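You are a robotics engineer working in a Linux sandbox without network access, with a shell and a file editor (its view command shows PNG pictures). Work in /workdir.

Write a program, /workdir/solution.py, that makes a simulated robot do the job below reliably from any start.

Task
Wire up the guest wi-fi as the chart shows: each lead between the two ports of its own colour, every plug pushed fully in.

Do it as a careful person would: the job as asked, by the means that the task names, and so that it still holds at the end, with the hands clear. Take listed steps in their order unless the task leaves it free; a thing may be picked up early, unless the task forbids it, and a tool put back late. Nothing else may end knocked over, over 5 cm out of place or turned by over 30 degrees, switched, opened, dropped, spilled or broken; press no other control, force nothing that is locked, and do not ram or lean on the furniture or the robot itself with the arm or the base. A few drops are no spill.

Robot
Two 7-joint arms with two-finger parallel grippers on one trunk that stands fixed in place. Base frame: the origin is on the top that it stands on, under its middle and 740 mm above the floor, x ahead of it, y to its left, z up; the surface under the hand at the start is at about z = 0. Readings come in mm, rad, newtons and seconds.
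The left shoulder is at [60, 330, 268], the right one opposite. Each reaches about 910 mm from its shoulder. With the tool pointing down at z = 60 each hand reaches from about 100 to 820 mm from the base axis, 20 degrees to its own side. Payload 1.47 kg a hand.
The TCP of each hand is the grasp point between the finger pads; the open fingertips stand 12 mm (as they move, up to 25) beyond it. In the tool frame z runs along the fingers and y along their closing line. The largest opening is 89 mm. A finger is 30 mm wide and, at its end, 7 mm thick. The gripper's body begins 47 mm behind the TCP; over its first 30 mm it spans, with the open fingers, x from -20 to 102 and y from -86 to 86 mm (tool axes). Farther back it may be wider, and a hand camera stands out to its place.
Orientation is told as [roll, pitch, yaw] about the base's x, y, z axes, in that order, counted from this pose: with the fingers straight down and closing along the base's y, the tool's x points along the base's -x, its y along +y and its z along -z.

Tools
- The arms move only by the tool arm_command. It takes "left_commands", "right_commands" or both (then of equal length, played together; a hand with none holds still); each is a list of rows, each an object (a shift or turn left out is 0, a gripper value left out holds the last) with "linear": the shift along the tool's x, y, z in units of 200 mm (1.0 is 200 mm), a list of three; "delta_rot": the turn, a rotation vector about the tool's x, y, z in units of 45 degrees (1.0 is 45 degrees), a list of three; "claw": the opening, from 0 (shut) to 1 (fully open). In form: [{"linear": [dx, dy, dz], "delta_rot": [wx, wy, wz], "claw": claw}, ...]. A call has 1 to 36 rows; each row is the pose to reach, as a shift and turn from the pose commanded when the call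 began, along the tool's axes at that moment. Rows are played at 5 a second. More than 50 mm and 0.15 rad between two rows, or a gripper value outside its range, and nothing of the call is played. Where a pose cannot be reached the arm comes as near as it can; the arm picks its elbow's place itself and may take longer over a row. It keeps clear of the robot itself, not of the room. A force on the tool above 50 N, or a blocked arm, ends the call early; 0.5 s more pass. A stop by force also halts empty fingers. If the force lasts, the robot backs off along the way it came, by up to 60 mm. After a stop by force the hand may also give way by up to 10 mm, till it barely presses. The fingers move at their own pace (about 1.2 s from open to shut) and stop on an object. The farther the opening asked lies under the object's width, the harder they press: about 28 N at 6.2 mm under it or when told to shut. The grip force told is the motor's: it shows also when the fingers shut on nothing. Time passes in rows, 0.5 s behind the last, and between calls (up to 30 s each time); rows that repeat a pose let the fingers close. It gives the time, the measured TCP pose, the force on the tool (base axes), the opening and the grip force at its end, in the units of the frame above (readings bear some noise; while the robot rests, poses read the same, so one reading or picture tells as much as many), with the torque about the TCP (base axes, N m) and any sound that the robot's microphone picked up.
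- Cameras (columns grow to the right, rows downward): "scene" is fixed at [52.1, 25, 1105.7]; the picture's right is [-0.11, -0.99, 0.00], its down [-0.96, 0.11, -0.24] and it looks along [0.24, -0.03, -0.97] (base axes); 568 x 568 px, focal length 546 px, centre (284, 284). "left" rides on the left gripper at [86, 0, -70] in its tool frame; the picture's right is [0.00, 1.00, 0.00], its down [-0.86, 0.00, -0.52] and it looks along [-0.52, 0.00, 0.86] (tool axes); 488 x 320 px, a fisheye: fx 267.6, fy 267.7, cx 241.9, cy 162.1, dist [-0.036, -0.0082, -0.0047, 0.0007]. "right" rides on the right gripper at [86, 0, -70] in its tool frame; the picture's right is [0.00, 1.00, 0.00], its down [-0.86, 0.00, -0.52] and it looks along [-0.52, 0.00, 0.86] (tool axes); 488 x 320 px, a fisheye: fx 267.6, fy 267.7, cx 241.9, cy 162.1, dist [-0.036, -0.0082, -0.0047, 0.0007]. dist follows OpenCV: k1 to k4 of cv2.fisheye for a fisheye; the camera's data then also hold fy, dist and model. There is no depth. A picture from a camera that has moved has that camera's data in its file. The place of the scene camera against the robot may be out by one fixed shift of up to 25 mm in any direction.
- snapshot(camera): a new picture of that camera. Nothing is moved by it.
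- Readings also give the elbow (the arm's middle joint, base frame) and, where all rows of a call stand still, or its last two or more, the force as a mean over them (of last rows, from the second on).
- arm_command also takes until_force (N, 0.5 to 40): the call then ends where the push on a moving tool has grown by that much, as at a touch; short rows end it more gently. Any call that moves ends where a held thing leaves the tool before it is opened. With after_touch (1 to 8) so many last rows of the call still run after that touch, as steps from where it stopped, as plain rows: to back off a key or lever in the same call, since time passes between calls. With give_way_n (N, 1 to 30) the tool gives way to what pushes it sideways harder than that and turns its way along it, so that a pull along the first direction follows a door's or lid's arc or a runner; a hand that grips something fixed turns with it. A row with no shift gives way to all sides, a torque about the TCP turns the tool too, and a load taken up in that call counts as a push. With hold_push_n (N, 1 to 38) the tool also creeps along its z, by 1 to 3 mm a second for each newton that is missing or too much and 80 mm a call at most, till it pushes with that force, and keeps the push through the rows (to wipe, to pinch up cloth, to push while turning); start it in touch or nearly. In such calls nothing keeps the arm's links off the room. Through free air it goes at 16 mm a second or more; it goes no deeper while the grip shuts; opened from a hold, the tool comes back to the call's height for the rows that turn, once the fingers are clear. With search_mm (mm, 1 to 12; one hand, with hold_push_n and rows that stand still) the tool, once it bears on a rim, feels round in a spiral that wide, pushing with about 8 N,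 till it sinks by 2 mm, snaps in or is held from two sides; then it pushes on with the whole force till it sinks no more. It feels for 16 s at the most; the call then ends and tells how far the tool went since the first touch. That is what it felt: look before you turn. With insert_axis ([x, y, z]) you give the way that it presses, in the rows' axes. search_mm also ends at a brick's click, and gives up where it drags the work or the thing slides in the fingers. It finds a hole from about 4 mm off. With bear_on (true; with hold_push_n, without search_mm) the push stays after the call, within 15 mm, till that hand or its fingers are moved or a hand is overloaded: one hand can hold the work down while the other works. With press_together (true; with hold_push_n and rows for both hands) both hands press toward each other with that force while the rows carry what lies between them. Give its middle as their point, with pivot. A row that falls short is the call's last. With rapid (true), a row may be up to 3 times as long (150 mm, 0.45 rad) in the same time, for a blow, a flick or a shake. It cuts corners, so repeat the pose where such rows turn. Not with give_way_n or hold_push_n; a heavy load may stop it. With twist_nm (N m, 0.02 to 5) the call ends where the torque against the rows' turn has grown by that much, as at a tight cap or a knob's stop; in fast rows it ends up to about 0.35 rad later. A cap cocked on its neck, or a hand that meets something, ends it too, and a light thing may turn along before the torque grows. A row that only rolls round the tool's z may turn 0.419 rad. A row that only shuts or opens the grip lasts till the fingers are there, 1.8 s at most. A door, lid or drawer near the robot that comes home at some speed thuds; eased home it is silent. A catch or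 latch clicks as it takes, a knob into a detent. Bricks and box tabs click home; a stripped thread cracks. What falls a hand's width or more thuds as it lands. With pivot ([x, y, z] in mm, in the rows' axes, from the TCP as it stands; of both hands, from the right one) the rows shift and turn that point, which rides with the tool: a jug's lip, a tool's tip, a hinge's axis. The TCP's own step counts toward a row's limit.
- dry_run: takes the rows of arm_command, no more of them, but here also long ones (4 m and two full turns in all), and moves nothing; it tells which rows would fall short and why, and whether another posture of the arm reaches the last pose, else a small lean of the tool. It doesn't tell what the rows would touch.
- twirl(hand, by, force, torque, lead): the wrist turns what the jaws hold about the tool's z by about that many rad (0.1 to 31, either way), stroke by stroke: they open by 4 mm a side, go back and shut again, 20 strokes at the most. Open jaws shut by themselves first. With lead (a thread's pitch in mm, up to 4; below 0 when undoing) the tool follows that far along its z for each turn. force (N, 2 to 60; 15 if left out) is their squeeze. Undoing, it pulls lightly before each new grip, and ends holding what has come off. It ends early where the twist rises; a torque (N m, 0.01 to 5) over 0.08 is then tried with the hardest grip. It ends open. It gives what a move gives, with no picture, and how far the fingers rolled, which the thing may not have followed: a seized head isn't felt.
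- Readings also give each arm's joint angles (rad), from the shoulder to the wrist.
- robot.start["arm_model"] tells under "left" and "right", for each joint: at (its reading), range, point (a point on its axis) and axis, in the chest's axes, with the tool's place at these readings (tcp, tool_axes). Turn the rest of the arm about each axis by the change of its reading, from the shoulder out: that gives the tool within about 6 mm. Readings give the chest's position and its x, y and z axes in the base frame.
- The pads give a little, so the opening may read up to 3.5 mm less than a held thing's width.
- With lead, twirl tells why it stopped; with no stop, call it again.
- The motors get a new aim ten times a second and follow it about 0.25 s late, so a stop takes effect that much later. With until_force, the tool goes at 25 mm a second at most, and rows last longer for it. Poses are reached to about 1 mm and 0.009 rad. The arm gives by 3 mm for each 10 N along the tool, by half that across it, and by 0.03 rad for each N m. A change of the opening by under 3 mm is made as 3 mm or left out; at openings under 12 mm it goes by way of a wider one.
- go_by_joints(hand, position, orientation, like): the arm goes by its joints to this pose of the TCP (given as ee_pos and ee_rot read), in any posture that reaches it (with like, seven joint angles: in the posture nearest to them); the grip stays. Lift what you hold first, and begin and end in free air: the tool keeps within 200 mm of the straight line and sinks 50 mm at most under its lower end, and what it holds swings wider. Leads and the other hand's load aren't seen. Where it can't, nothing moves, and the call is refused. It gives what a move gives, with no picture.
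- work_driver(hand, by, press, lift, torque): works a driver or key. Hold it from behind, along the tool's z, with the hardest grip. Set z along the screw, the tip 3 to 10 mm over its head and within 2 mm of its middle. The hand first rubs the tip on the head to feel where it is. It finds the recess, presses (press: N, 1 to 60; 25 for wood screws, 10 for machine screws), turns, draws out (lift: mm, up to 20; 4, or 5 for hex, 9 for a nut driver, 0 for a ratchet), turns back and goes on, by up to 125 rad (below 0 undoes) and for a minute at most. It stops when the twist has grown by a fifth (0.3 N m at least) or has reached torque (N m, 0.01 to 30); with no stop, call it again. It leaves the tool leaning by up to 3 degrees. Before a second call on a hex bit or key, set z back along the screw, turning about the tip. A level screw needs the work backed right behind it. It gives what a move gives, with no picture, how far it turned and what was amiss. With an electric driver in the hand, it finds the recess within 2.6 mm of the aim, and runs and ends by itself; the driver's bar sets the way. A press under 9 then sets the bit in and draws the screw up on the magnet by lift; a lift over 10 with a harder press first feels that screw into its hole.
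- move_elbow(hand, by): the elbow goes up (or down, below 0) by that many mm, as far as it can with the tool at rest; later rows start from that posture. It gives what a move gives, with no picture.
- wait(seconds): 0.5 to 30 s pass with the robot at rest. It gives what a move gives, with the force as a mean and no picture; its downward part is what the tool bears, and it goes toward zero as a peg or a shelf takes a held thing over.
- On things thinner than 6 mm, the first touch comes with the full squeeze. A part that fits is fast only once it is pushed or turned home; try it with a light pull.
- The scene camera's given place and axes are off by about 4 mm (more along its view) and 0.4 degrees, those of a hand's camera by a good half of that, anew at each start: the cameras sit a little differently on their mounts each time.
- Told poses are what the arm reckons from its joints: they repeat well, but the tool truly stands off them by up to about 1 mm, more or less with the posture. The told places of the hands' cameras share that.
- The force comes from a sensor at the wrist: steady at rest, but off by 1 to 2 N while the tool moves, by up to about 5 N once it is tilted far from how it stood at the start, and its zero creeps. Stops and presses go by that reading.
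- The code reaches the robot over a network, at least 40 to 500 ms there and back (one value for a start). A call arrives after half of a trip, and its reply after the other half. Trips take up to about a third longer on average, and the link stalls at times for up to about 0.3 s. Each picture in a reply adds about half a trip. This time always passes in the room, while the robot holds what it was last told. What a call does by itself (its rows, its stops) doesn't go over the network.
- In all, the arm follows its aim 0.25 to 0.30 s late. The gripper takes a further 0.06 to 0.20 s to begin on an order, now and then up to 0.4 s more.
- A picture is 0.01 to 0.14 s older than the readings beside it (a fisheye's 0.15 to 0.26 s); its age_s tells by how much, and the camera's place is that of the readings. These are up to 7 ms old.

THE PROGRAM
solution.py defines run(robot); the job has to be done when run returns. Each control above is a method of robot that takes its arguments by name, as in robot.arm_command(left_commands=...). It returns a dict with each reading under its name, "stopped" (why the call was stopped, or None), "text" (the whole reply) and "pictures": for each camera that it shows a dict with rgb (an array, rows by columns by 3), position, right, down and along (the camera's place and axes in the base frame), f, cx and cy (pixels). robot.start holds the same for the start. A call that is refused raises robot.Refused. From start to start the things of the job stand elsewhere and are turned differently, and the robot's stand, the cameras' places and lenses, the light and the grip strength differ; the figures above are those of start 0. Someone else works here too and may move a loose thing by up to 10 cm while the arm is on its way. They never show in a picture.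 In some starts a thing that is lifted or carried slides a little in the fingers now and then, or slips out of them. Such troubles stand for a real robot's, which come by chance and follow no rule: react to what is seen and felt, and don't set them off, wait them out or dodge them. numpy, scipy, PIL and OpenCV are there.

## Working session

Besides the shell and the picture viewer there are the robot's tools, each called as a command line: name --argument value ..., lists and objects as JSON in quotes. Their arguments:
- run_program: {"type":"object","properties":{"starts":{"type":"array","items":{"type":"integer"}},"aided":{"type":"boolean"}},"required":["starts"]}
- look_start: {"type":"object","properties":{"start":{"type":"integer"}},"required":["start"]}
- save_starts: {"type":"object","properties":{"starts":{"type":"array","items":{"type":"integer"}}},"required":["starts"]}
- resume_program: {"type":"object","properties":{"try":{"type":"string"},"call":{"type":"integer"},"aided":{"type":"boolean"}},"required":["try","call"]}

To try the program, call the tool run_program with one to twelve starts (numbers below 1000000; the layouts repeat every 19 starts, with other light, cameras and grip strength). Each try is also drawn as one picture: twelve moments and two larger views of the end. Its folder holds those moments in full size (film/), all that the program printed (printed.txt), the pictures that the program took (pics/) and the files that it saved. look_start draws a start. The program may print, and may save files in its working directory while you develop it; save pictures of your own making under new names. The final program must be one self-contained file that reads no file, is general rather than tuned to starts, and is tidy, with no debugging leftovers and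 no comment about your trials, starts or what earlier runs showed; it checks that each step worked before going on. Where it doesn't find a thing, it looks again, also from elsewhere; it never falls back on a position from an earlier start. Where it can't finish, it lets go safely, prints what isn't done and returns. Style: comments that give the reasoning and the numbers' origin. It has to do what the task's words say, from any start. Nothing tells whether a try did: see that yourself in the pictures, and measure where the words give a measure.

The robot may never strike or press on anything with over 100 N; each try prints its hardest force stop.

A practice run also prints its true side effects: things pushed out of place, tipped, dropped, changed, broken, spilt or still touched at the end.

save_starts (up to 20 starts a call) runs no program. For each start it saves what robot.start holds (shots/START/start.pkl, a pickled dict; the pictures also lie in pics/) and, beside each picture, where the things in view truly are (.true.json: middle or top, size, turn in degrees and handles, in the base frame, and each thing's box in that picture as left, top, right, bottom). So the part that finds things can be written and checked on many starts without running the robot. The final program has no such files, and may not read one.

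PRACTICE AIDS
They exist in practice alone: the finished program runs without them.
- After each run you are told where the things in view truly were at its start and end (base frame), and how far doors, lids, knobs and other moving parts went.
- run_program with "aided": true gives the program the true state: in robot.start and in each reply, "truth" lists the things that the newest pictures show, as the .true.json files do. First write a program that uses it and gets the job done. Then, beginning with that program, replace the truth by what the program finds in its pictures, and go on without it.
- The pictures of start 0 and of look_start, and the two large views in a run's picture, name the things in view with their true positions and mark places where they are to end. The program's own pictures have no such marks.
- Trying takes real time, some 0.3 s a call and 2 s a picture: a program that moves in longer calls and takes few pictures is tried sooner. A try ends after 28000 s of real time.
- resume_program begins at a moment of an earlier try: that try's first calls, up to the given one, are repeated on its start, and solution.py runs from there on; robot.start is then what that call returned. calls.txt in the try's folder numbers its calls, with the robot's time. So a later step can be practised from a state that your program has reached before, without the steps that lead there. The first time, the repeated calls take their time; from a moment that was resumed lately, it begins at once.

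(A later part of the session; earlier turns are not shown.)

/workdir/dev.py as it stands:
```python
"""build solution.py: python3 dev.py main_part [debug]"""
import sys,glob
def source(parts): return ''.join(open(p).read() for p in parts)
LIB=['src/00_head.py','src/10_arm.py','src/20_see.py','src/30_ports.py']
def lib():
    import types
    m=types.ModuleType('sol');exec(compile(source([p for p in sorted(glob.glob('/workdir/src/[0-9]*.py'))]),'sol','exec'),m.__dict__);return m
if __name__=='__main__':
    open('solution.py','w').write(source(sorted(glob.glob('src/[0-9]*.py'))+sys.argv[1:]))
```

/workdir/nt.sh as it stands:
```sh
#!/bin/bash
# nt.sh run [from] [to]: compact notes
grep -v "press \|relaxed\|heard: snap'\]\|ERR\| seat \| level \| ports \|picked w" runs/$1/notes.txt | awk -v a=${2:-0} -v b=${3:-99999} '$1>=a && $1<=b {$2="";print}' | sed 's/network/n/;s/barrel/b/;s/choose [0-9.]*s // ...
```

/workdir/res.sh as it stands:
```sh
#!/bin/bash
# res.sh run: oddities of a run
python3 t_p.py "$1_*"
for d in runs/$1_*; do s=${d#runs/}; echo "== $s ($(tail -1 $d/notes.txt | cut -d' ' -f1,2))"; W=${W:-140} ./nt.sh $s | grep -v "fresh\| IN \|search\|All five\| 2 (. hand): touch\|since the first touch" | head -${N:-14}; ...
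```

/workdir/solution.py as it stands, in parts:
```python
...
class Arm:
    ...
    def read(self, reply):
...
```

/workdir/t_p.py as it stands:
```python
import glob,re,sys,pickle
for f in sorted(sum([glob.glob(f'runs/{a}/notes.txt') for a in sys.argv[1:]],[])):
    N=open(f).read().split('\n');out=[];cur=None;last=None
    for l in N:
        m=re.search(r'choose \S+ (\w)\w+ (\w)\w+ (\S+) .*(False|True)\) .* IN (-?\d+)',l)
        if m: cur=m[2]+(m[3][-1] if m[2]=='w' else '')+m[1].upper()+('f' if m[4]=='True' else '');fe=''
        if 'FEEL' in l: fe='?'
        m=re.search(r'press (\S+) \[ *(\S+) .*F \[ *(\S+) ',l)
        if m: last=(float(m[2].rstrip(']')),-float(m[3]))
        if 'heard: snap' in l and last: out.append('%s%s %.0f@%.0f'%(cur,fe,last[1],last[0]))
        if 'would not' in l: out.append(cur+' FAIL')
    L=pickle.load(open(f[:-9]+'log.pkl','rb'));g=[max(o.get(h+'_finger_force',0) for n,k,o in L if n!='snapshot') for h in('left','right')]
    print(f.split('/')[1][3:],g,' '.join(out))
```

run_program --starts '[76018,95018,76002,76004,76010,76015]' --aided true

```text
start 76018: the program ran to its end; ended at 610 s after 304 calls; force stops 0; side effects: none; picture: runs/027_start76018/film.png
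truly, at the start (base frame, mm): green lead middle [226.0, 341.0, 3.0]; green plug middle [287.0, 439.0, 7.0], turned -64.0 degrees; green plug middle [341.0, 332.0, 7.0], turned -63.0 degrees; yellow lead middle [202.0, 248.0, 4.0]; yellow plug middle [315.0, 275.0, 7.0], turned -107.0 degrees; yellow plug middle [275.0, 156.0, 7.0], turned -114.0 degrees; blue lead middle [225.0, 8.0, 3.0]; blue plug middle [319.0, 92.0, 7.0], turned -83.0 degrees; blue plug middle [337.0, -47.0, 7.0], turned -83.0 degrees; red lead middle [205.0, -223.0, 3.0]; red plug middle [283.0, -113.0, 6.0], turned -72.0 degrees; red plug middle [333.0, -265.0, 6.0], turned -72.0 degrees; white lead middle [267.0, -404.0, 3.0]; white plug middle [359.0, -326.0, 5.0], turned -83.0 degrees; white plug middle [376.0, -455.0, 5.0], turned -83.0 degrees
truly, at the end (base frame, mm): green lead middle [311.0, 330.0, 31.0]; green plug middle [408.0, 380.0, 50.0], turned -90.0 degrees; green plug middle [408.0, 280.0, 50.0], turned -90.0 degrees; yellow lead middle [311.0, 151.0, 32.0]; yellow plug middle [408.0, 200.0, 50.0], turned -91.0 degrees; yellow plug middle [408.0, 100.0, 50.0], turned -89.0 degrees; blue lead middle [310.0, -55.0, 26.0]; blue plug middle [408.0, 25.0, 50.0], turned -90.0 degrees; blue plug middle [408.0, -135.0, 50.0], turned -91.0 degrees; red lead middle [314.0, -169.0, 30.0]; red plug middle [407.0, -45.0, 50.0], turned -90.0 degrees; red plug middle [407.0, -295.0, 50.0], turned -90.0 degrees; white lead middle [312.0, -285.0, 31.0]; white plug middle [406.0, -195.0, 50.0], turned -89.0 degrees; white plug middle [406.0, -375.0, 50.0], turned -91.0 degrees
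All five leads are plugged in.

start 95018: the program ran to its end; ended at 590 s after 299 calls; force stops 0; side effects: none; picture: runs/027_start95018/film.png
truly, at the start (base frame, mm): green lead middle [226.0, 341.0, 3.0]; green plug middle [287.0, 439.0, 7.0], turned -64.0 degrees; green plug middle [341.0, 332.0, 7.0], turned -63.0 degrees; yellow lead middle [202.0, 248.0, 4.0]; yellow plug middle [315.0, 275.0, 7.0], turned -107.0 degrees; yellow plug middle [275.0, 156.0, 7.0], turned -114.0 degrees; blue lead middle [225.0, 8.0, 3.0]; blue plug middle [319.0, 92.0, 7.0], turned -83.0 degrees; blue plug middle [337.0, -47.0, 7.0], turned -83.0 degrees; red lead middle [205.0, -223.0, 3.0]; red plug middle [283.0, -113.0, 6.0], turned -72.0 degrees; red plug middle [333.0, -265.0, 6.0], turned -72.0 degrees; white lead middle [267.0, -404.0, 3.0]; white plug middle [359.0, -326.0, 5.0], turned -83.0 degrees; white plug middle [376.0, -455.0, 5.0], turned -83.0 degrees
truly, at the end (base frame, mm): green lead middle [311.0, 330.0, 31.0]; green plug middle [408.0, 380.0, 50.0], turned -90.0 degrees; green plug middle [408.0, 280.0, 50.0], turned -90.0 degrees; yellow lead middle [311.0, 150.0, 31.0]; yellow plug middle [408.0, 200.0, 50.0], turned -90.0 degrees; yellow plug middle [408.0, 100.0, 50.0], turned -90.0 degrees; blue lead middle [309.0, -54.0, 28.0]; blue plug middle [408.0, 25.0, 50.0], turned -90.0 degrees; blue plug middle [408.0, -135.0, 50.0], turned -91.0 degrees; red lead middle [315.0, -169.0, 26.0]; red plug middle [407.0, -45.0, 50.0], turned -90.0 degrees; red plug middle [406.0, -295.0, 50.0], turned -90.0 degrees; white lead middle [312.0, -285.0, 30.0]; white plug middle [406.0, -195.0, 50.0], turned -89.0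 degrees; white plug middle [406.0, -375.0, 50.0], turned -90.0 degrees
All five leads are plugged in.

start 76002: the program ran to its end; ended at 649 s after 315 calls; force stops 0; side effects: none; picture: runs/027_start76002/film.png
truly, at the start (base frame, mm): green lead middle [204.0, 529.0, 3.0]; green plug middle [319.0, 524.0, 7.0], turned -124.0 degrees; green plug middle [252.0, 424.0, 7.0], turned -124.0 degrees; yellow lead middle [224.0, 332.0, 3.0]; yellow plug middle [340.0, 330.0, 7.0], turned -122.0 degrees; yellow plug middle [276.0, 229.0, 7.0], turned -122.0 degrees; blue lead middle [203.0, 104.0, 3.0]; blue plug middle [292.0, 184.0, 7.0], turned -81.0 degrees; blue plug middle [319.0, 60.0, 7.0], turned -80.0 degrees; red lead middle [195.0, -36.0, 3.0]; red plug middle [330.0, -15.0, 6.0], turned -117.0 degrees; red plug middle [254.0, -156.0, 6.0], turned -117.0 degrees; white lead middle [145.0, -138.0, 4.0]; white plug middle [258.0, -97.0, 5.0], turned -102.0 degrees; white plug middle [230.0, -224.0, 5.0], turned -103.0 degrees
truly, at the end (base frame, mm): green lead middle [311.0, 432.0, 31.0]; green plug middle [408.0, 480.0, 50.0], turned -91.0 degrees; green plug middle [408.0, 380.0, 50.0], turned -90.0 degrees; yellow lead middle [311.0, 250.0, 31.0]; yellow plug middle [408.0, 300.0, 50.0], turned -90.0 degrees; yellow plug middle [408.0, 200.0, 50.0], turned -90.0 degrees; blue lead middle [308.0, 45.0, 31.0]; blue plug middle [408.0, 125.0, 50.0], turned -90.0 degrees; blue plug middle [408.0, -35.0, 50.0], turned -90.0 degrees; red lead middle [315.0, -69.0, 26.0]; red plug middle [407.0, 55.0, 50.0], turned -89.0 degrees; red plug middle [407.0, -195.0, 50.0], turned -91.0 degrees; white lead middle [312.0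, -185.0, 31.0]; white plug middle [406.0, -95.0, 50.0], turned -90.0 degrees; white plug middle [406.0, -275.0, 50.0], turned -90.0 degrees
All five leads are plugged in.

start 76004: the program ran to its end; ended at 641 s after 323 calls; force stops 0; side effects: none; picture: runs/027_start76004/film.png
truly, at the start (base frame, mm): green lead middle [258.0, 230.0, 3.0]; green plug middle [340.0, 310.0, 7.0], turned -77.0 degrees; green plug middle [368.0, 194.0, 7.0], turned -77.0 degrees; yellow lead middle [192.0, 193.0, 4.0]; yellow plug middle [288.0, 257.0, 7.0], turned -88.0 degrees; yellow plug middle [293.0, 137.0, 7.0], turned -87.0 degrees; blue lead middle [253.0, 74.0, 7.0]; blue plug middle [365.0, 136.0, 7.0], turned -97.0 degrees; blue plug middle [348.0, -3.0, 7.0], turned -97.0 degrees; red lead middle [154.0, -57.0, 3.0]; red plug middle [270.0, 13.0, 6.0], turned -95.0 degrees; red plug middle [255.0, -147.0, 6.0], turned -95.0 degrees; white lead middle [253.0, -303.0, 3.0]; white plug middle [373.0, -310.0, 5.0], turned -126.0 degrees; white plug middle [297.0, -415.0, 5.0], turned -126.0 degrees
truly, at the end (base frame, mm): green lead middle [312.0, 331.0, 30.0]; green plug middle [408.0, 380.0, 50.0], turned -90.0 degrees; green plug middle [408.0, 280.0, 50.0], turned -90.0 degrees; yellow lead middle [311.0, 150.0, 31.0]; yellow plug middle [408.0, 200.0, 50.0], turned -90.0 degrees; yellow plug middle [408.0, 100.0, 50.0], turned -89.0 degrees; blue lead middle [311.0, -57.0, 30.0]; blue plug middle [408.0, 25.0, 50.0], turned -90.0 degrees; blue plug middle [408.0, -135.0, 50.0], turned -91.0 degrees; red lead middle [313.0, -169.0, 31.0]; red plug middle [407.0, -45.0, 50.0], turned -90.0 degrees; red plug middle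 [406.0, -295.0, 50.0], turned -91.0 degrees; white lead middle [313.0, -285.0, 28.0]; white plug middle [406.0, -195.0, 50.0], turned -89.0 degrees; white plug middle [406.0, -375.0, 50.0], turned -90.0 degrees
All five leads are plugged in.

start 76010: the program ran to its end; ended at 586 s after 289 calls; force stops 0; side effects: none; picture: runs/027_start76010/film.png
truly, at the start (base frame, mm): green lead middle [212.0, 261.0, 4.0]; green plug middle [304.0, 330.0, 7.0], turned -85.0 degrees; green plug middle [315.0, 210.0, 7.0], turned -84.0 degrees; yellow lead middle [160.0, 54.0, 3.0]; yellow plug middle [235.0, 142.0, 7.0], turned -72.0 degrees; yellow plug middle [272.0, 28.0, 7.0], turned -72.0 degrees; blue lead middle [257.0, 167.0, 3.0]; blue plug middle [374.0, 214.0, 7.0], turned -102.0 degrees; blue plug middle [344.0, 77.0, 7.0], turned -102.0 degrees; red lead middle [228.0, -193.0, 3.0]; red plug middle [321.0, -95.0, 6.0], turned -80.0 degrees; red plug middle [350.0, -252.0, 6.0], turned -80.0 degrees; white lead middle [263.0, -384.0, 3.0]; white plug middle [380.0, -355.0, 5.0], turned -109.0 degrees; white plug middle [338.0, -478.0, 5.0], turned -109.0 degrees
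truly, at the end (base frame, mm): green lead middle [311.0, 331.0, 32.0]; green plug middle [408.0, 380.0, 50.0], turned -90.0 degrees; green plug middle [408.0, 280.0, 50.0], turned -90.0 degrees; yellow lead middle [311.0, 153.0, 30.0]; yellow plug middle [408.0, 200.0, 50.0], turned -90.0 degrees; yellow plug middle [408.0, 100.0, 50.0], turned -90.0 degrees; blue lead middle [309.0, -55.0, 28.0]; blue plug middle [408.0, 25.0, 50.0], turned -90.0 degrees; blue plug middle [408.0, -135.0, 50.0], turned -91.0 degrees; red lead middle [315.0, -169.0, 27.0]; red plug middle [407.0, -45.0, 50.0], turned -90.0 degrees; red plug middle [407.0, -295.0, 50.0], turned -90.0 degrees; white lead middle [312.0, -285.0, 29.0]; white plug middle [406.0, -195.0, 50.0], turned -88.0 degrees; white plug middle [406.0, -375.0, 49.0], turned -91.0 degrees
All five leads are plugged in.

start 76015: the program ran to its end; ended at 664 s after 330 calls; force stops 0; side effects: none; picture: runs/027_start76015/film.png
truly, at the start (base frame, mm): green lead middle [263.0, 319.0, 3.0]; green plug middle [339.0, 405.0, 7.0], turned -73.0 degrees; green plug middle [374.0, 290.0, 7.0], turned -73.0 degrees; yellow lead middle [204.0, 161.0, 3.0]; yellow plug middle [284.0, 244.0, 7.0], turned -75.0 degrees; yellow plug middle [315.0, 128.0, 7.0], turned -75.0 degrees; blue lead middle [249.0, -116.0, 3.0]; blue plug middle [323.0, -15.0, 7.0], turned -70.0 degrees; blue plug middle [371.0, -147.0, 7.0], turned -71.0 degrees; red lead middle [264.0, -153.0, 4.0]; red plug middle [376.0, -82.0, 6.0], turned -93.0 degrees; red plug middle [369.0, -242.0, 6.0], turned -97.0 degrees; white lead middle [211.0, -357.0, 3.0]; white plug middle [308.0, -285.0, 5.0], turned -86.0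 degrees; white plug middle [317.0, -415.0, 5.0], turned -86.0 degrees
truly, at the end (base frame, mm): green lead middle [311.0, 330.0, 31.0]; green plug middle [408.0, 380.0, 50.0], turned -90.0 degrees; green plug middle [408.0, 280.0, 50.0], turned -90.0 degrees; yellow lead middle [311.0, 149.0, 30.0]; yellow plug middle [408.0, 200.0, 50.0], turned -90.0 degrees; yellow plug middle [408.0, 100.0, 50.0], turned -89.0 degrees; blue lead middle [311.0, -56.0, 24.0]; blue plug middle [408.0, 25.0, 50.0], turned -90.0 degrees; blue plug middle [408.0, -135.0, 50.0], turned -90.0 degrees; red lead middle [314.0, -170.0, 27.0]; red plug middle [406.0, -45.0, 50.0], turned -89.0 degrees; red plug middle [407.0, -295.0, 50.0], turned -90.0 degrees; white lead middle [312.0, -285.0, 31.0]; white plug middle [406.0, -195.0, 50.0], turned -89.0 degrees; white plug middle [406.0, -375.0, 50.0], turned -91.0 degrees
All five leads are plugged in.
```

```bash
cd /workdir; python3 dev.py; wc -l solution.py; python3 -c "import ast;ast.parse(open('solution.py').read())"; awk 'length>120' solution.py | wc -l; grep -n -i -E "debug|truth|start [0-9]|trial|earlier run|open\(|pickle|imwrite|save" solution.py | head -30; N=9 W=110 ./res.sh 027 | head -90
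```

```text
1586 solution.py
0
_start76002 [28.6, 28.5] gL 10@-5 bLf 15@-1 yL 15@-2 yLf 9@-5 rL 20@-3 bRf 16@-4 wcRf? 13@-5 rR 9@-1 gL 19@-6 waRf 14@-5
_start76004 [28.6, 28.5] waRf 20@-3 bR 10@-5 wcRf 12@-3 rRf 12@-4 yL 16@-2 yL 10@-4 gLf 10@-4 bL 10@-4 rRf 19@-4 gLf 10@-6
_start76010 [28.8, 28.5] wcR 15@-4 gLf 10@-6 waRf 12@-5 rR 12@-3 rR 8@-1 gLf 14@-2 bR 11@-5 yL 16@-4 bL 16@-4 yLf 14@-2
_start76015 [28.7, 28.5] waR 13@-5 yL 9@-4 rL 18@-3 gL 16@-4 yLf 26@-3 gL 15@-3 bR 15@-4 bR 15@-3 wcRf? 13@-5 rRf 21@-4
_start76018 [28.6, 28.7] yLf 20@-5 bL 16@-4 yLf 17@-5 gL 15@-4 gLf 17@-4 bR 9@-4 rR 13@-4 waR 12@-3 wcRf 14@-4 rR 19@-3
_start95018 [28.5, 28.5] bL 15@-2 yL 9@-4 yL 12@-0 gL 16@-4 gLf 14@-2 rR 16@-2 waR 14@-4 wcR 14@-4 rR 9@-2 bR 10@-4
== 027_start76002 (315 649)
124 L blue n [334 51] yaw 9 sc 0.98 (21,1.3,0,0,F) o28 gc 0.0 cost 5.5 plan 0.0 MOVE[301 -60]
181 R red b [259 -163] yaw -40 sc 0.94 (21,1.3,0,0,T) o25 gc 0.0 cost 6.2 plan 1.6 MOVE[301 -160]
202 FEEL
235 L green n [257 417] yaw -45 sc 0.92 (21,1.3,0.25,0,T) o28 gc 4.2 cost 7.2 plan 0.0 MOVE[288 400]
266 R white usb-a [240 -235] yaw -55 sc 0.92 (13,1.3,0.45,0,F) o30 gc 4.8 cost 8.2 plan 4.0 MOVE[321 -268]
269 R white usb-a [240 -234] yaw -55 sc 0.96 (13,1.3,0.45,0,F) o30 gc 4.8 cost 6.5 plan 3.7 MOVE[321 -268] fre
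== 027_start76004 (323 641)
81 R white usb-c [379 -314] yaw -33 sc 0.99 (21,1.3,-0.15,0,F) o26 gc 4.4 cost 4.2 plan 0.0 MOVE[297 -188] fre
129 L blue n [362 119] yaw 50 sc 0.92 (21,1.3,0,0,F) o28 gc 0.0 cost 5.1 plan 0.0 MOVE[301 45]
162 L green n [373 194] yaw 12 sc 0.98 (21,1.3,0,0,F) o28 gc 0.0 cost 6.2 plan 0.0 MOVE[301 154]
195 L red b [272 15] yaw 73 sc 0.97 (46,1.3,0,0,F) o23 gc 6.5 cost 13.6 plan 0.0 SLIDE[294 -87]
195 L green n [346 311] yaw 18 sc 0.96 (21,1.3,0,0,F) o28 gc 0.0 cost 8.9 plan 4.7 MOVE[283 387]
277 L green n [319 173] yaw -50 sc 0.93 (3,1.3,0,0,T) o28 gc 5.3 cost 15.5 plan 0.0 MOVE[300 253]
== 027_start76010 (289 586)
217 L blue n [356 133] yaw 60 sc 0.99 (21,1.3,0,0,F) o28 gc 0.0 cost 5.0 plan 0.0 MOVE[302 0]
== 027_start76015 (330 664)
203 R white usb-c [316 -284] yaw 4 sc 0.99 (21,1.3,0,0,T) o26 gc 0.0 cost 5.5 plan 0.0 MOVE[302 -324]
236 R red b [327 -232] yaw -24 sc 0.92 (21,1.3,0,0,F) o25 gc 0.0 cost 5.8 plan 1.4 MOVE[302 -260]
257 FEEL
305 AGAIN red b port at y = -295 2.5 doubt 1.1 0.0
== 027_start76018 (304 610)
143 R blue n [342 -46] yaw 4 sc 0.88 (21,1.3,0,0,F) o28 gc 0.0 cost 6.3 plan 3.5 MOVE[302 -160]
155 R blue n [321 -168] yaw -29 sc 0.99 (21,1.3,0,0,F) o28 gc 0.0 cost 7.3 plan 0.0 MOVE[259 -43]
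166 R red b [291 -110] yaw 18 sc 0.98 (21,1.3,0,0,F) o25 gc 0.0 cost 6.7 plan 0.0 MOVE[302 -165]
215 R white usb-c [368 -325] yaw 9 sc 0.94 (21,1.3,0,0,F) o26 gc 0.0 cost 10.0 plan 4.6 MOVE[302 -320]
== 027_start95018 (299 590)
139 R blue n [342 -48] yaw 5 sc 0.81 (21,1.3,0,0,F) o28 gc 0.0 cost 6.5 plan 3.5 MOVE[302 -160]
151 R blue n [323 -166] yaw -28 sc 0.99 (21,1.3,0,0,F) o28 gc 0.0 cost 7.3 plan 0.0 MOVE[259 -41]
182 R white usb-c [386 -457] yaw 3 sc 0.92 (21,1.3,0,0,F) o26 gc 0.4 cost 7.8 plan 3.5 MOVE[303 -408]
280 AGAIN red b port at y = -295 3.0 doubt 1.4 0.0
```

```bash
cd /workdir; sed -n 1,430p solution.py
```

```text
"""Plug five coloured leads into the ports of their own colours.

1. The hand cameras find the row of boxes and measure all ten ports. The same pictures tell
   how each camera sits on its mount, which makes the ports good to under a millimetre.
2. The loose plugs are found by their outlines. Of all ways to take one, the cheapest is
   chosen that keeps the arm off the walls and hangs no cord over a plug still to be taken.
   A plug that cannot go straight to its port is first laid down in a better place.
3. Each plug is looked at again from right above, gripped, checked by its width, and pushed
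   into its port under force control until it is heard to snap in.
4. At the end every plug is looked at. One that stands out or askew, or was heard to pop,
   is pressed again or, failing that, drawn out and plugged in afresh.

Lengths are in mm, angles in rad and forces in N, all in the robot's base frame.
"""
from collections import Counter, namedtuple
from itertools import product

import cv2
import numpy as np
from scipy.optimize import least_squares
from scipy.spatial.transform import Rotation

# ----------------------------------------------------------------------------- arms

DOWN = np.diag([-1.0, 1.0, -1.0])   # tool axes with the fingers straight down
FULL_OPENING = 89.0
FINGER = 7.0          # thickness of a fingertip
# Shoulder, elbow and wrist housings, as the scene camera shows them: drums of 48 mm
# radius that reach 105 mm outward and 60 mm inward along their joint's axis.
DRUM_RADIUS, DRUM_OUT, DRUM_IN = 48.0, 105.0, 60.0
# Corners of the gripper's body with its camera (tool axes).
HAND_CORNERS = np.array([(x, y, z) for x, y in ((-25, -86), (-25, 86), (105, -30), (105, 30))
                         for z in (-47, -110)], float)
HIGH = 170.0          # TCP height for changes of posture, which may sag by 50 mm
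CHART = 520.0         # up to here the hand stays clear of the chart behind the boxes
SWING = 110.0         # how far the controller may swing the elbow on its own
WALL_MARGIN = 8.0     # on top of the drums, whose real corners are rounded
# Near a joint's limit the controller swings the elbow to get away from it; only the
# elbow joint itself, which that would not relieve, may be used almost to its end.
JOINT_MARGINS = np.array([0.2, 0.2, 0.2, 0.05, 0.2, 0.2, 0.2])


def reach(opening):
    """How far the fingertips stand beyond the TCP: they swing on links of about 55 mm."""
    return 25.0 - 13.0 * (max(opening - 5.0, 0.0) / 84.0) ** 2


def turn(vector):
    return cv2.Rodrigues(np.asarray(vector, float))[0]


def turn_between(first, second):
    """Rotation vector (base axes) that takes one orientation to the other."""
    return Rotation.from_matrix(second @ np.swapaxes(first, -1, -2)).as_rotvec()


def wrap(angle):
    return (angle + np.pi) % (2 * np.pi) - np.pi


def heading(yaw):
    return np.array([np.cos(yaw), np.sin(yaw), 0.0])


def attitude(yaw, pitch=0.0, roll=0.0):
    """Tool axes; a positive pitch leans the wrist ahead, so the camera looks more steeply."""
    return Rotation.from_euler("xyz", [roll, pitch, yaw]).as_matrix() @ DOWN


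def pose(point, yaw=0.0, pitch=0.0, roll=0.0):
    return np.array(point, float), attitude(yaw, pitch, roll)


def raised(goal, height=HIGH):
    return np.array([*goal[0][:2], max(goal[0][2], height)]), goal[1]


def near(first, second, distance, angle):
    return (np.linalg.norm(first[0] - second[0]) < distance
            and np.linalg.norm(turn_between(first[1], second[1])) < angle)


def between(first, second, step, angle):
    """Evenly spaced poses after `first` up to `second`."""
    shift, swing = second[0] - first[0], turn_between(first[1], second[1])
    count = int(max(1, np.ceil(np.linalg.norm(shift) / step), np.ceil(np.linalg.norm(swing) / angle)))
    return [(first[0] + shift * k / count, turn(swing * k / count) @ first[1])
            for k in range(1, count + 1)]


class Trouble(Exception):
    """A step did not work; the caller looks again and tries anew."""


class Arm:
    """One arm: its readings, a model of its joints, and moves that keep it off the walls.

    The controller follows rows with the least joint motion, so the same rule run on
    the model tells beforehand where the elbow will be.
    """

    def __init__(self, robot, name):
        self.robot, self.name = robot, name
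        self.side = 1.0 if name == "left" else -1.0
        model = robot.start["arm_model"][name]
        chest = np.array(robot.start["chest axes"]).T
        origin = np.array(robot.start["chest position"])
        self.zero = np.array(model["at"])
        self.limits = np.array(model["range"])
        self.points = np.array(model["point"]) @ chest.T + origin
        axes = np.array(model["axis"]) @ chest.T
        self.axes = axes / np.linalg.norm(axes, axis=1, keepdims=True)
        self.tool = (chest @ model["tcp"] + origin, chest @ np.array(model["tool_axes"]).T)
        self.shoulder = self.points[0]
        self.snapped = False        # whether a plug was heard to snap in since this was cleared
        self.latched = 0            # how many were heard to snap in, less those that popped out
        self.read(robot.start)
        self.aim = self.pose
        self.wall = 0.0
        self.mount = np.zeros(6)    # the camera's shift and turn on its mount, in its own axes

    def read(self, reply):
        heard = reply.get("heard", "")
        self.snapped |= "snap" in heard
        self.latched += heard.count("snap") - heard.count("pop")
        self.joints = np.array(reply[self.name + "_joint angles"])
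        self.pose = (np.array(reply[self.name + "_ee_pos"]),
                     Rotation.from_euler("xyz", reply[self.name + "_ee_rot"]).as_matrix() @ DOWN)
        self.width = reply[self.name + "_width"]
        self.force = np.array(reply.get(self.name + "_mean force", reply[self.name + "_wrist_force"]))

    # ---- the model; every method takes a whole batch of postures

    def chain(self, joints):
        """Tool place, tool axes, joint points and joint axes."""
        rotation = np.tile(np.eye(3), (len(joints), 1, 1))
        shift = np.zeros((len(joints), 3))
        points, axes = [], []
        for k in range(7):
            points.append(rotation @ self.points[k] + shift)
            axes.append(rotation @ self.axes[k])
            step = Rotation.from_rotvec(axes[k] * (joints[:, k:k + 1] - self.zero[k])).as_matrix()
            rotation = step @ rotation
            shift = np.einsum("nij,nj->ni", step, shift - points[k]) + points[k]
        return (rotation @ self.tool[0] + shift, rotation @ self.tool[1],
                np.stack(points, 1), np.stack(axes, 1))

    def toward(self, joints, goal):
        """One least-motion step to a pose; also tells how far off it was (mm)."""
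        place, tool, points, axes = self.chain(joints)
        lever = 200.0   # makes radians comparable with millimetres
        jacobian = np.concatenate([np.cross(axes, place[:, None] - points), axes * lever], 2)
        miss = np.concatenate([goal[0] - place, turn_between(tool, goal[1]) * lever], 1)
        normal = np.swapaxes(jacobian, 1, 2) @ jacobian + np.eye(6)
        step = (jacobian @ np.linalg.solve(normal, miss[..., None]))[..., 0]
        step /= np.maximum(1.0, np.abs(step).max(1, keepdims=True) / 0.5)
        return joints + step, np.linalg.norm(miss, axis=1)

    def outreach(self, joints):
        """How far the arm stands out toward its own wall."""
        place, tool, points, axes = self.chain(joints)
        y, lean = self.side * points[..., 1], axes[..., 1]
        drums = y + np.maximum(DRUM_OUT * lean, -DRUM_IN * lean) \
            + DRUM_RADIUS * np.sqrt(np.maximum(0.0, 1 - lean ** 2))
        hand = self.side * (place[:, 1:2] + tool[:, 1] @ HAND_CORNERS.T)
        return np.concatenate([drums[:, 1::2], y[:, 2:3] + DRUM_IN, hand], 1).max(1)

    def self_clearance(self, joints):
        """Room between hand or wrist and the arm's own shoulder and column.

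        Without it the controller swings the elbow aside on its own, perhaps into the wall.
        """
        place, tool, points, axes = self.chain(joints)
        hand = place[:, None] + HAND_CORNERS @ np.swapaxes(tool, 1, 2)
        wrist = points[:, 5:6] + self.side * axes[:, 5:6] * np.array([[-DRUM_IN], [20.0], [DRUM_OUT]])
        offsets = np.concatenate([hand, wrist], 1) - self.shoulder
        along = np.clip((offsets * axes[:, 1:2]).sum(2, keepdims=True), -DRUM_OUT, DRUM_OUT)
        drum = np.linalg.norm(offsets - along * axes[:, 1:2], axis=2)
        column = np.linalg.norm(np.maximum(offsets, (-np.inf, -np.inf, 0.0)), axis=2)
        needed = [88.0] * len(HAND_CORNERS) + [120.0] * 3
        return (np.minimum(drum, column) - needed).min(1)

    def slack(self, joints):
        """Room to spare, in mm or its like; below zero the posture is not allowed."""
        points = self.chain(joints)[2]
        free = np.minimum(joints - self.limits[:, 0], self.limits[:, 1] - joints) - JOINT_MARGINS
        wall = self.wall - WALL_MARGIN - self.outreach(joints)
        # Far from the wall a swing of the elbow does no harm, so the hand may come closer.
        own = self.self_clearance(joints) + np.clip((wall - SWING) / 2, 0.0, 15.0)
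        # The elbow stays up and away from the camera mast, the wrist short of the chart.
        return np.minimum.reduce([wall, own, free.min(1) * 300, (self.side * points[:, 2:4, 1]).min(1) - 150.0,
                                  points[:, 3, 2] - 400.0, CHART - points[:, 5, 0]])

    def safety(self, joints):
        """Like the slack, but asks only that the arm cannot strike the wall."""
        return np.maximum(self.slack(joints) + WALL_MARGIN, self.wall - SWING - self.outreach(joints))

    def follow(self, joints, start, path, room=None):
        """End postures after straight moves through `path`, and the least room on the way."""
        least = np.full(len(joints), np.inf)
        for goal in path:
            for step in [*between(start, goal, 25.0, 0.12), goal]:
                joints, _ = self.toward(joints, step)
                least = np.minimum(least, (room or self.slack)(joints))
            joints, miss = self.toward(joints, goal)
            least[miss > 6.0] = -np.inf
            start = goal
        return joints, least

    def postures(self, goal):
        """Elbow-up postures that reach a pose, spread over the elbow's swing."""
        offset = goal[0] - self.shoulder
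        bearing = -self.side * np.arctan2(offset[1], offset[0])
        joints = np.array([(bearing + twist + swing, lean, -twist, 2.6, 0.0, 0.8, 0.0)
                           for twist in np.linspace(-1.5, 1.5, 11) for lean in (-0.8, -0.3, 0.3)
                           for swing in (-0.3, 0.3)])
        tool = self.chain(joints)[1]
        spin = np.einsum("nij,j->ni", np.swapaxes(tool, 1, 2), goal[1][:, 0])
        joints[:, 6] = self.side * np.arctan2(spin[:, 1], spin[:, 0])
        for _ in range(12):
            joints, miss = self.toward(joints, goal)
        joints[:, 0::2] = wrap(joints[:, 0::2])
        return joints[(miss < 1.0) & (np.abs(joints[:, [0, 2, 4]]).max(1) < 2.3) & (self.slack(joints) > 0)]

    def plan(self, path):
        """How to run through `path` with room to spare: (cost, posture to take above path[0]).

        The posture is None where plain rows from here will do; the plan is None where
        nothing will.
        """
        least = self.follow(self.joints[None], self.aim, path)[1][0]
        if least > 12.0:
            return 0.0, None
        options = self.postures(raised(path[0]))
        if len(options):
            spare = np.minimum(self.follow(options, raised(path[0]), path)[1], self.slack(options))
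            # On its way there by joints the arm must clear the wall, the boxes and the chart.
            start = self.follow(self.joints[None], self.aim, [raised(self.aim)])[0]
            for share in np.linspace(0.1, 0.9, 9):
                joints = start + share * (options - start)
                place = self.chain(joints)[0]
                spare = np.minimum(spare, self.wall - self.outreach(joints))
                spare[(place[:, 2] < HIGH - 40.0) | (place[:, 0] > CHART)] = -np.inf
            cost = 1.0 + 0.5 * np.abs(options - start).max(1) + np.maximum(0.0, 25.0 - spare) / 5
            cost[spare <= (least + 5.0 if least > 0 else 0.0)] = np.inf
            best = int(np.argmin(cost))
            if cost[best] < (3.0 + (12.0 - least) / 2 if least > 0 else np.inf):
                return cost[best], options[best]
        return (3.0 + (12.0 - least) / 2, None) if least > 0 else None

    # ---- moves

    def rows(self, path, opening=None, step=40.0, hold=0):
        start, rows = self.aim, []
        for goal in path:
            for place, tool in between(start, goal, step, 0.13):
                rows.append({"linear": (self.aim[1].T @ (place - self.aim[0]) / 200).tolist(),
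                             "delta_rot": (self.aim[1].T @ turn_between(self.aim[1], tool)
                                           / (np.pi / 4)).tolist()})
            start = goal
        if opening is not None:
            for row in rows:
                row["claw"] = opening / FULL_OPENING
        return rows + rows[-1:] * hold

    def move(self, *path, opening=None, step=40.0, hold=0, **options):
        """Straight moves through the poses of `path`; tells whether the call ran to its end."""
        rows = self.rows(path, opening, step, hold)
        if len(rows) > 36:
            way = [self.aim, *path]
            fine = [p for a, b in zip(way, way[1:]) for p in between(a, b, step + 0.01, 0.131)]
            return (self.move(*fine[:30], opening=opening, step=step + 0.1, **options)
                    and self.move(*fine[30:], opening=opening, step=step + 0.1, hold=hold, **options))
        reply = self.robot.arm_command(**{self.name + "_commands": rows}, **options)
        self.read(reply)
        done = not reply["stopped"] and "approached as far as" not in reply["text"]
        self.aim = path[-1] if done and "hold_push_n" not in options else self.pose
        return done

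    def grip(self, opening):
        self.move(self.aim, opening=opening)

    def is_safe(self, path):
        return self.follow(self.joints[None], self.aim, path, self.safety)[1][0] > 0

    def check_way(self, path):
        if not self.is_safe(path):
            raise Trouble("the %s arm took another posture than planned" % self.name)

    def begin(self, path, plan, opening=None):
        """Go to the first pose of a planned path, in the posture that the plan asks for."""
        if plan[1] is not None:
            if self.aim[0][2] < HIGH - 5.0:
                self.move(raised(self.aim))
            place, tool = raised(path[0])
            angles = Rotation.from_matrix(tool @ DOWN).as_euler("xyz")
            try:
                self.read(self.robot.go_by_joints(hand=self.name, position=place.tolist(),
                                                  orientation=angles.tolist(), like=plan[1].tolist()))
            except self.robot.Refused as refusal:
                raise Trouble("the %s arm cannot change its posture: %s" % (self.name, refusal))
            self.aim = self.pose
            self.check_way(path)
        # The last row is repeated so that the arm is at rest for a picture.
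        if not self.move(path[0], opening=opening, hold=1):
            raise Trouble("the %s arm did not get to its place" % self.name)
        if not near(self.aim, self.pose, 2.0, 0.02):
            # A push may have left the commanded pose elsewhere; in free air the reading is right.
            self.aim = self.pose
            self.move(path[0], hold=1)
        if opening is not None and abs(opening - self.width) > 4.0:
            self.grip(opening)

    def go(self, *choices, opening=None):
        """Go to one of several poses; earlier ones are better, and so are easier ones."""
        plans = []
        for rank, goal in enumerate(choices):
            plan = self.plan([goal])
            if plan is not None:
                swing = np.linalg.norm(turn_between(self.aim[1], goal[1]))
                plans.append((plan[0] + rank + 2.0 * (swing > 2.0), goal, plan))
            if plans and min(cost for cost, _, _ in plans) <= rank + 1:
                break
        if plans:
            _, goal, plan = min(plans, key=lambda entry: entry[0])
            return self.begin([goal], plan, opening)
        # From a cramped posture the way by joints sags far, so it has to begin higher up.
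        lifted = raised(self.aim, 2 * HIGH)
        if self.aim[0][2] > 1.8 * HIGH or not (self.is_safe([lifted]) and self.move(lifted)):
            raise Trouble("the %s arm has no room for this move" % self.name)
        self.go(*choices, opening=opening)

    def look(self):
        return View(self.robot.snapshot(camera=self.name)["pictures"][self.name], self)

# ----------------------------------------------------------------------------- pictures

# Hue of each lead in degrees, how far a pixel may be off it, and its least brightness (the
# table's is 1). Yellow is kept narrow because the wooden board lies at about 33 degrees,
# and yellow and red must be brighter because those plugs tint the shadow round them.
HUES = {"green": (147, 22, 0.15), "yellow": (50, 11, 0.45), "blue": (216, 18, 0.15), "red": (1, 14, 0.22)}
COLOURS = (*HUES, "white")
UP = np.array([0.0, 0.0, 1.0])


def ramp(value, low, high):
    return np.clip((value - low) / (high - low), 0.0, 1.0).astype(np.float32)


def blur(image, sigma):
    return cv2.GaussianBlur(image, (0, 0), sigma)


def grid(centre, first, second, half_first, half_second, step):
    """Points of a flat patch: columns run along `first`, rows along `second`."""
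    a, b = (np.arange(-round(half / step), round(half / step) + 1) * step
            for half in (half_first, half_second))
    return centre + a[None, :, None] * first + b[:, None, None] * second


def best_match(image, template):
    """Best normalised correlation, and its offset from the image's middle in pixels."""
    scores = cv2.matchTemplate(image, template, cv2.TM_CCOEFF_NORMED)
    _, score, _, (column, row) = cv2.minMaxLoc(scores)
    if not (0 < column < scores.shape[1] - 1 and 0 < row < scores.shape[0] - 1):
        return 0.0, np.zeros(2)
    vertex = [(a - c) / min(2 * (a - 2 * b + c), -1e-9) for a, b, c in
              (scores[row, column - 1:column + 2], scores[row - 1:row + 2, column])]
    return score, np.array([column, row]) + vertex - (np.array(scores.shape[::-1]) - 1) / 2


class View:
    """One picture of a hand camera, with the geometry to measure in it."""

    def __init__(self, picture, arm):
        self.picture, self.arm = picture, arm
        self.tool, self.opening = arm.pose, arm.width
        left, _, right = np.linalg.svd(np.stack([picture[k] for k in ("right", "down", "along")], 1))
        self.told_axes = left @ right
        rgb = picture["rgb"].astype(np.float32)
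        # The grey table fills the rows farthest from the fingers: it sets white and exposure.
        near = rgb[:120, 60:-60].reshape(-1, 3)
        plain = near[np.ptp(near, axis=1) <= np.maximum(0.3 * near.max(1), np.ptp(near, axis=1).min())]
        rgb /= np.maximum(np.percentile(plain, 60, axis=0), 20.0).astype(np.float32)
        hue, saturation, self.value = cv2.split(cv2.cvtColor(rgb, cv2.COLOR_RGB2HSV))
        self.maps = {colour: ramp(saturation, 0.2, 0.55) * ramp(self.value, dim, dim + 0.25)
                     * ramp(np.abs((hue - middle + 180) % 360 - 180), spread + 2, spread - 3)
                     for colour, (middle, spread, dim) in HUES.items()}
        # Where leads of other colours are, with the pixel of blur along their edges.
        self.foreign = {colour: cv2.dilate(np.maximum.reduce([self.maps[c] for c in HUES if c != colour]), None)
                        for colour in COLOURS}
        self.maps["white"] = rgb.min(2)
        self.grey = np.log(rgb.mean(2) + 0.02)     # white things stand out by a ratio of brightness

    def place(self, mount=None):
        """Camera position and axes, corrected by how the camera sits on its mount."""
        mount = self.arm.mount if mount is None else mount
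        return self.picture["position"] + self.told_axes @ mount[:3], self.told_axes @ turn(mount[3:])

    def project(self, points, mount=None):
        origin, axes = self.place(mount)
        local, lens = (np.asarray(points) - origin) @ axes, self.picture
        radius = np.hypot(local[..., 0], local[..., 1]) + 1e-9
        angle = np.minimum(np.arctan2(radius, local[..., 2]), 1.3)
        scale = angle * np.polyval([*lens["dist"][::-1], 1.0], angle ** 2) / radius
        return local[..., :2] * scale[..., None] * (lens["f"], lens["fy"]) + (lens["cx"], lens["cy"])

    def along_sight(self, points, height):
        """Where the lines of sight through these points pass a given height."""
        eye = self.place()[0]
        return eye + (points - eye) * (eye[2] - height) / (eye[2] - points[..., 2:])

    def sample(self, image, points):
        pixels = self.project(points).astype(np.float32)
        return cv2.remap(image, pixels, None, cv2.INTER_LINEAR, borderMode=cv2.BORDER_CONSTANT)

    def shows(self, points):
        """Which points are in the picture and not behind the fingers."""
        u, v = np.moveaxis(self.project(points), -1, 0)
        rows, columns = self.value.shape
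        edge_u, edge_v = np.minimum(u, columns - 1 - u), np.minimum(v, rows - 1 - v)
        inside = (edge_u > 1) & (edge_v > 1) & (edge_u + 0.7 * edge_v > 32)   # corners are black
        tip = self.project(self.fingertips())
        gap = self.project(self.fingertips(-15.0, -8.0))[:, 0]
        below = v > tip[:, 1].min() - 3
        return inside & (~below | ((u > gap.min()) & (u < gap.max()) & (v < rows - 45)))

    def sees_table(self, points):
        """Which points on the table are shown steeply enough to judge what lies there."""
        offset = points - self.place()[0]
```

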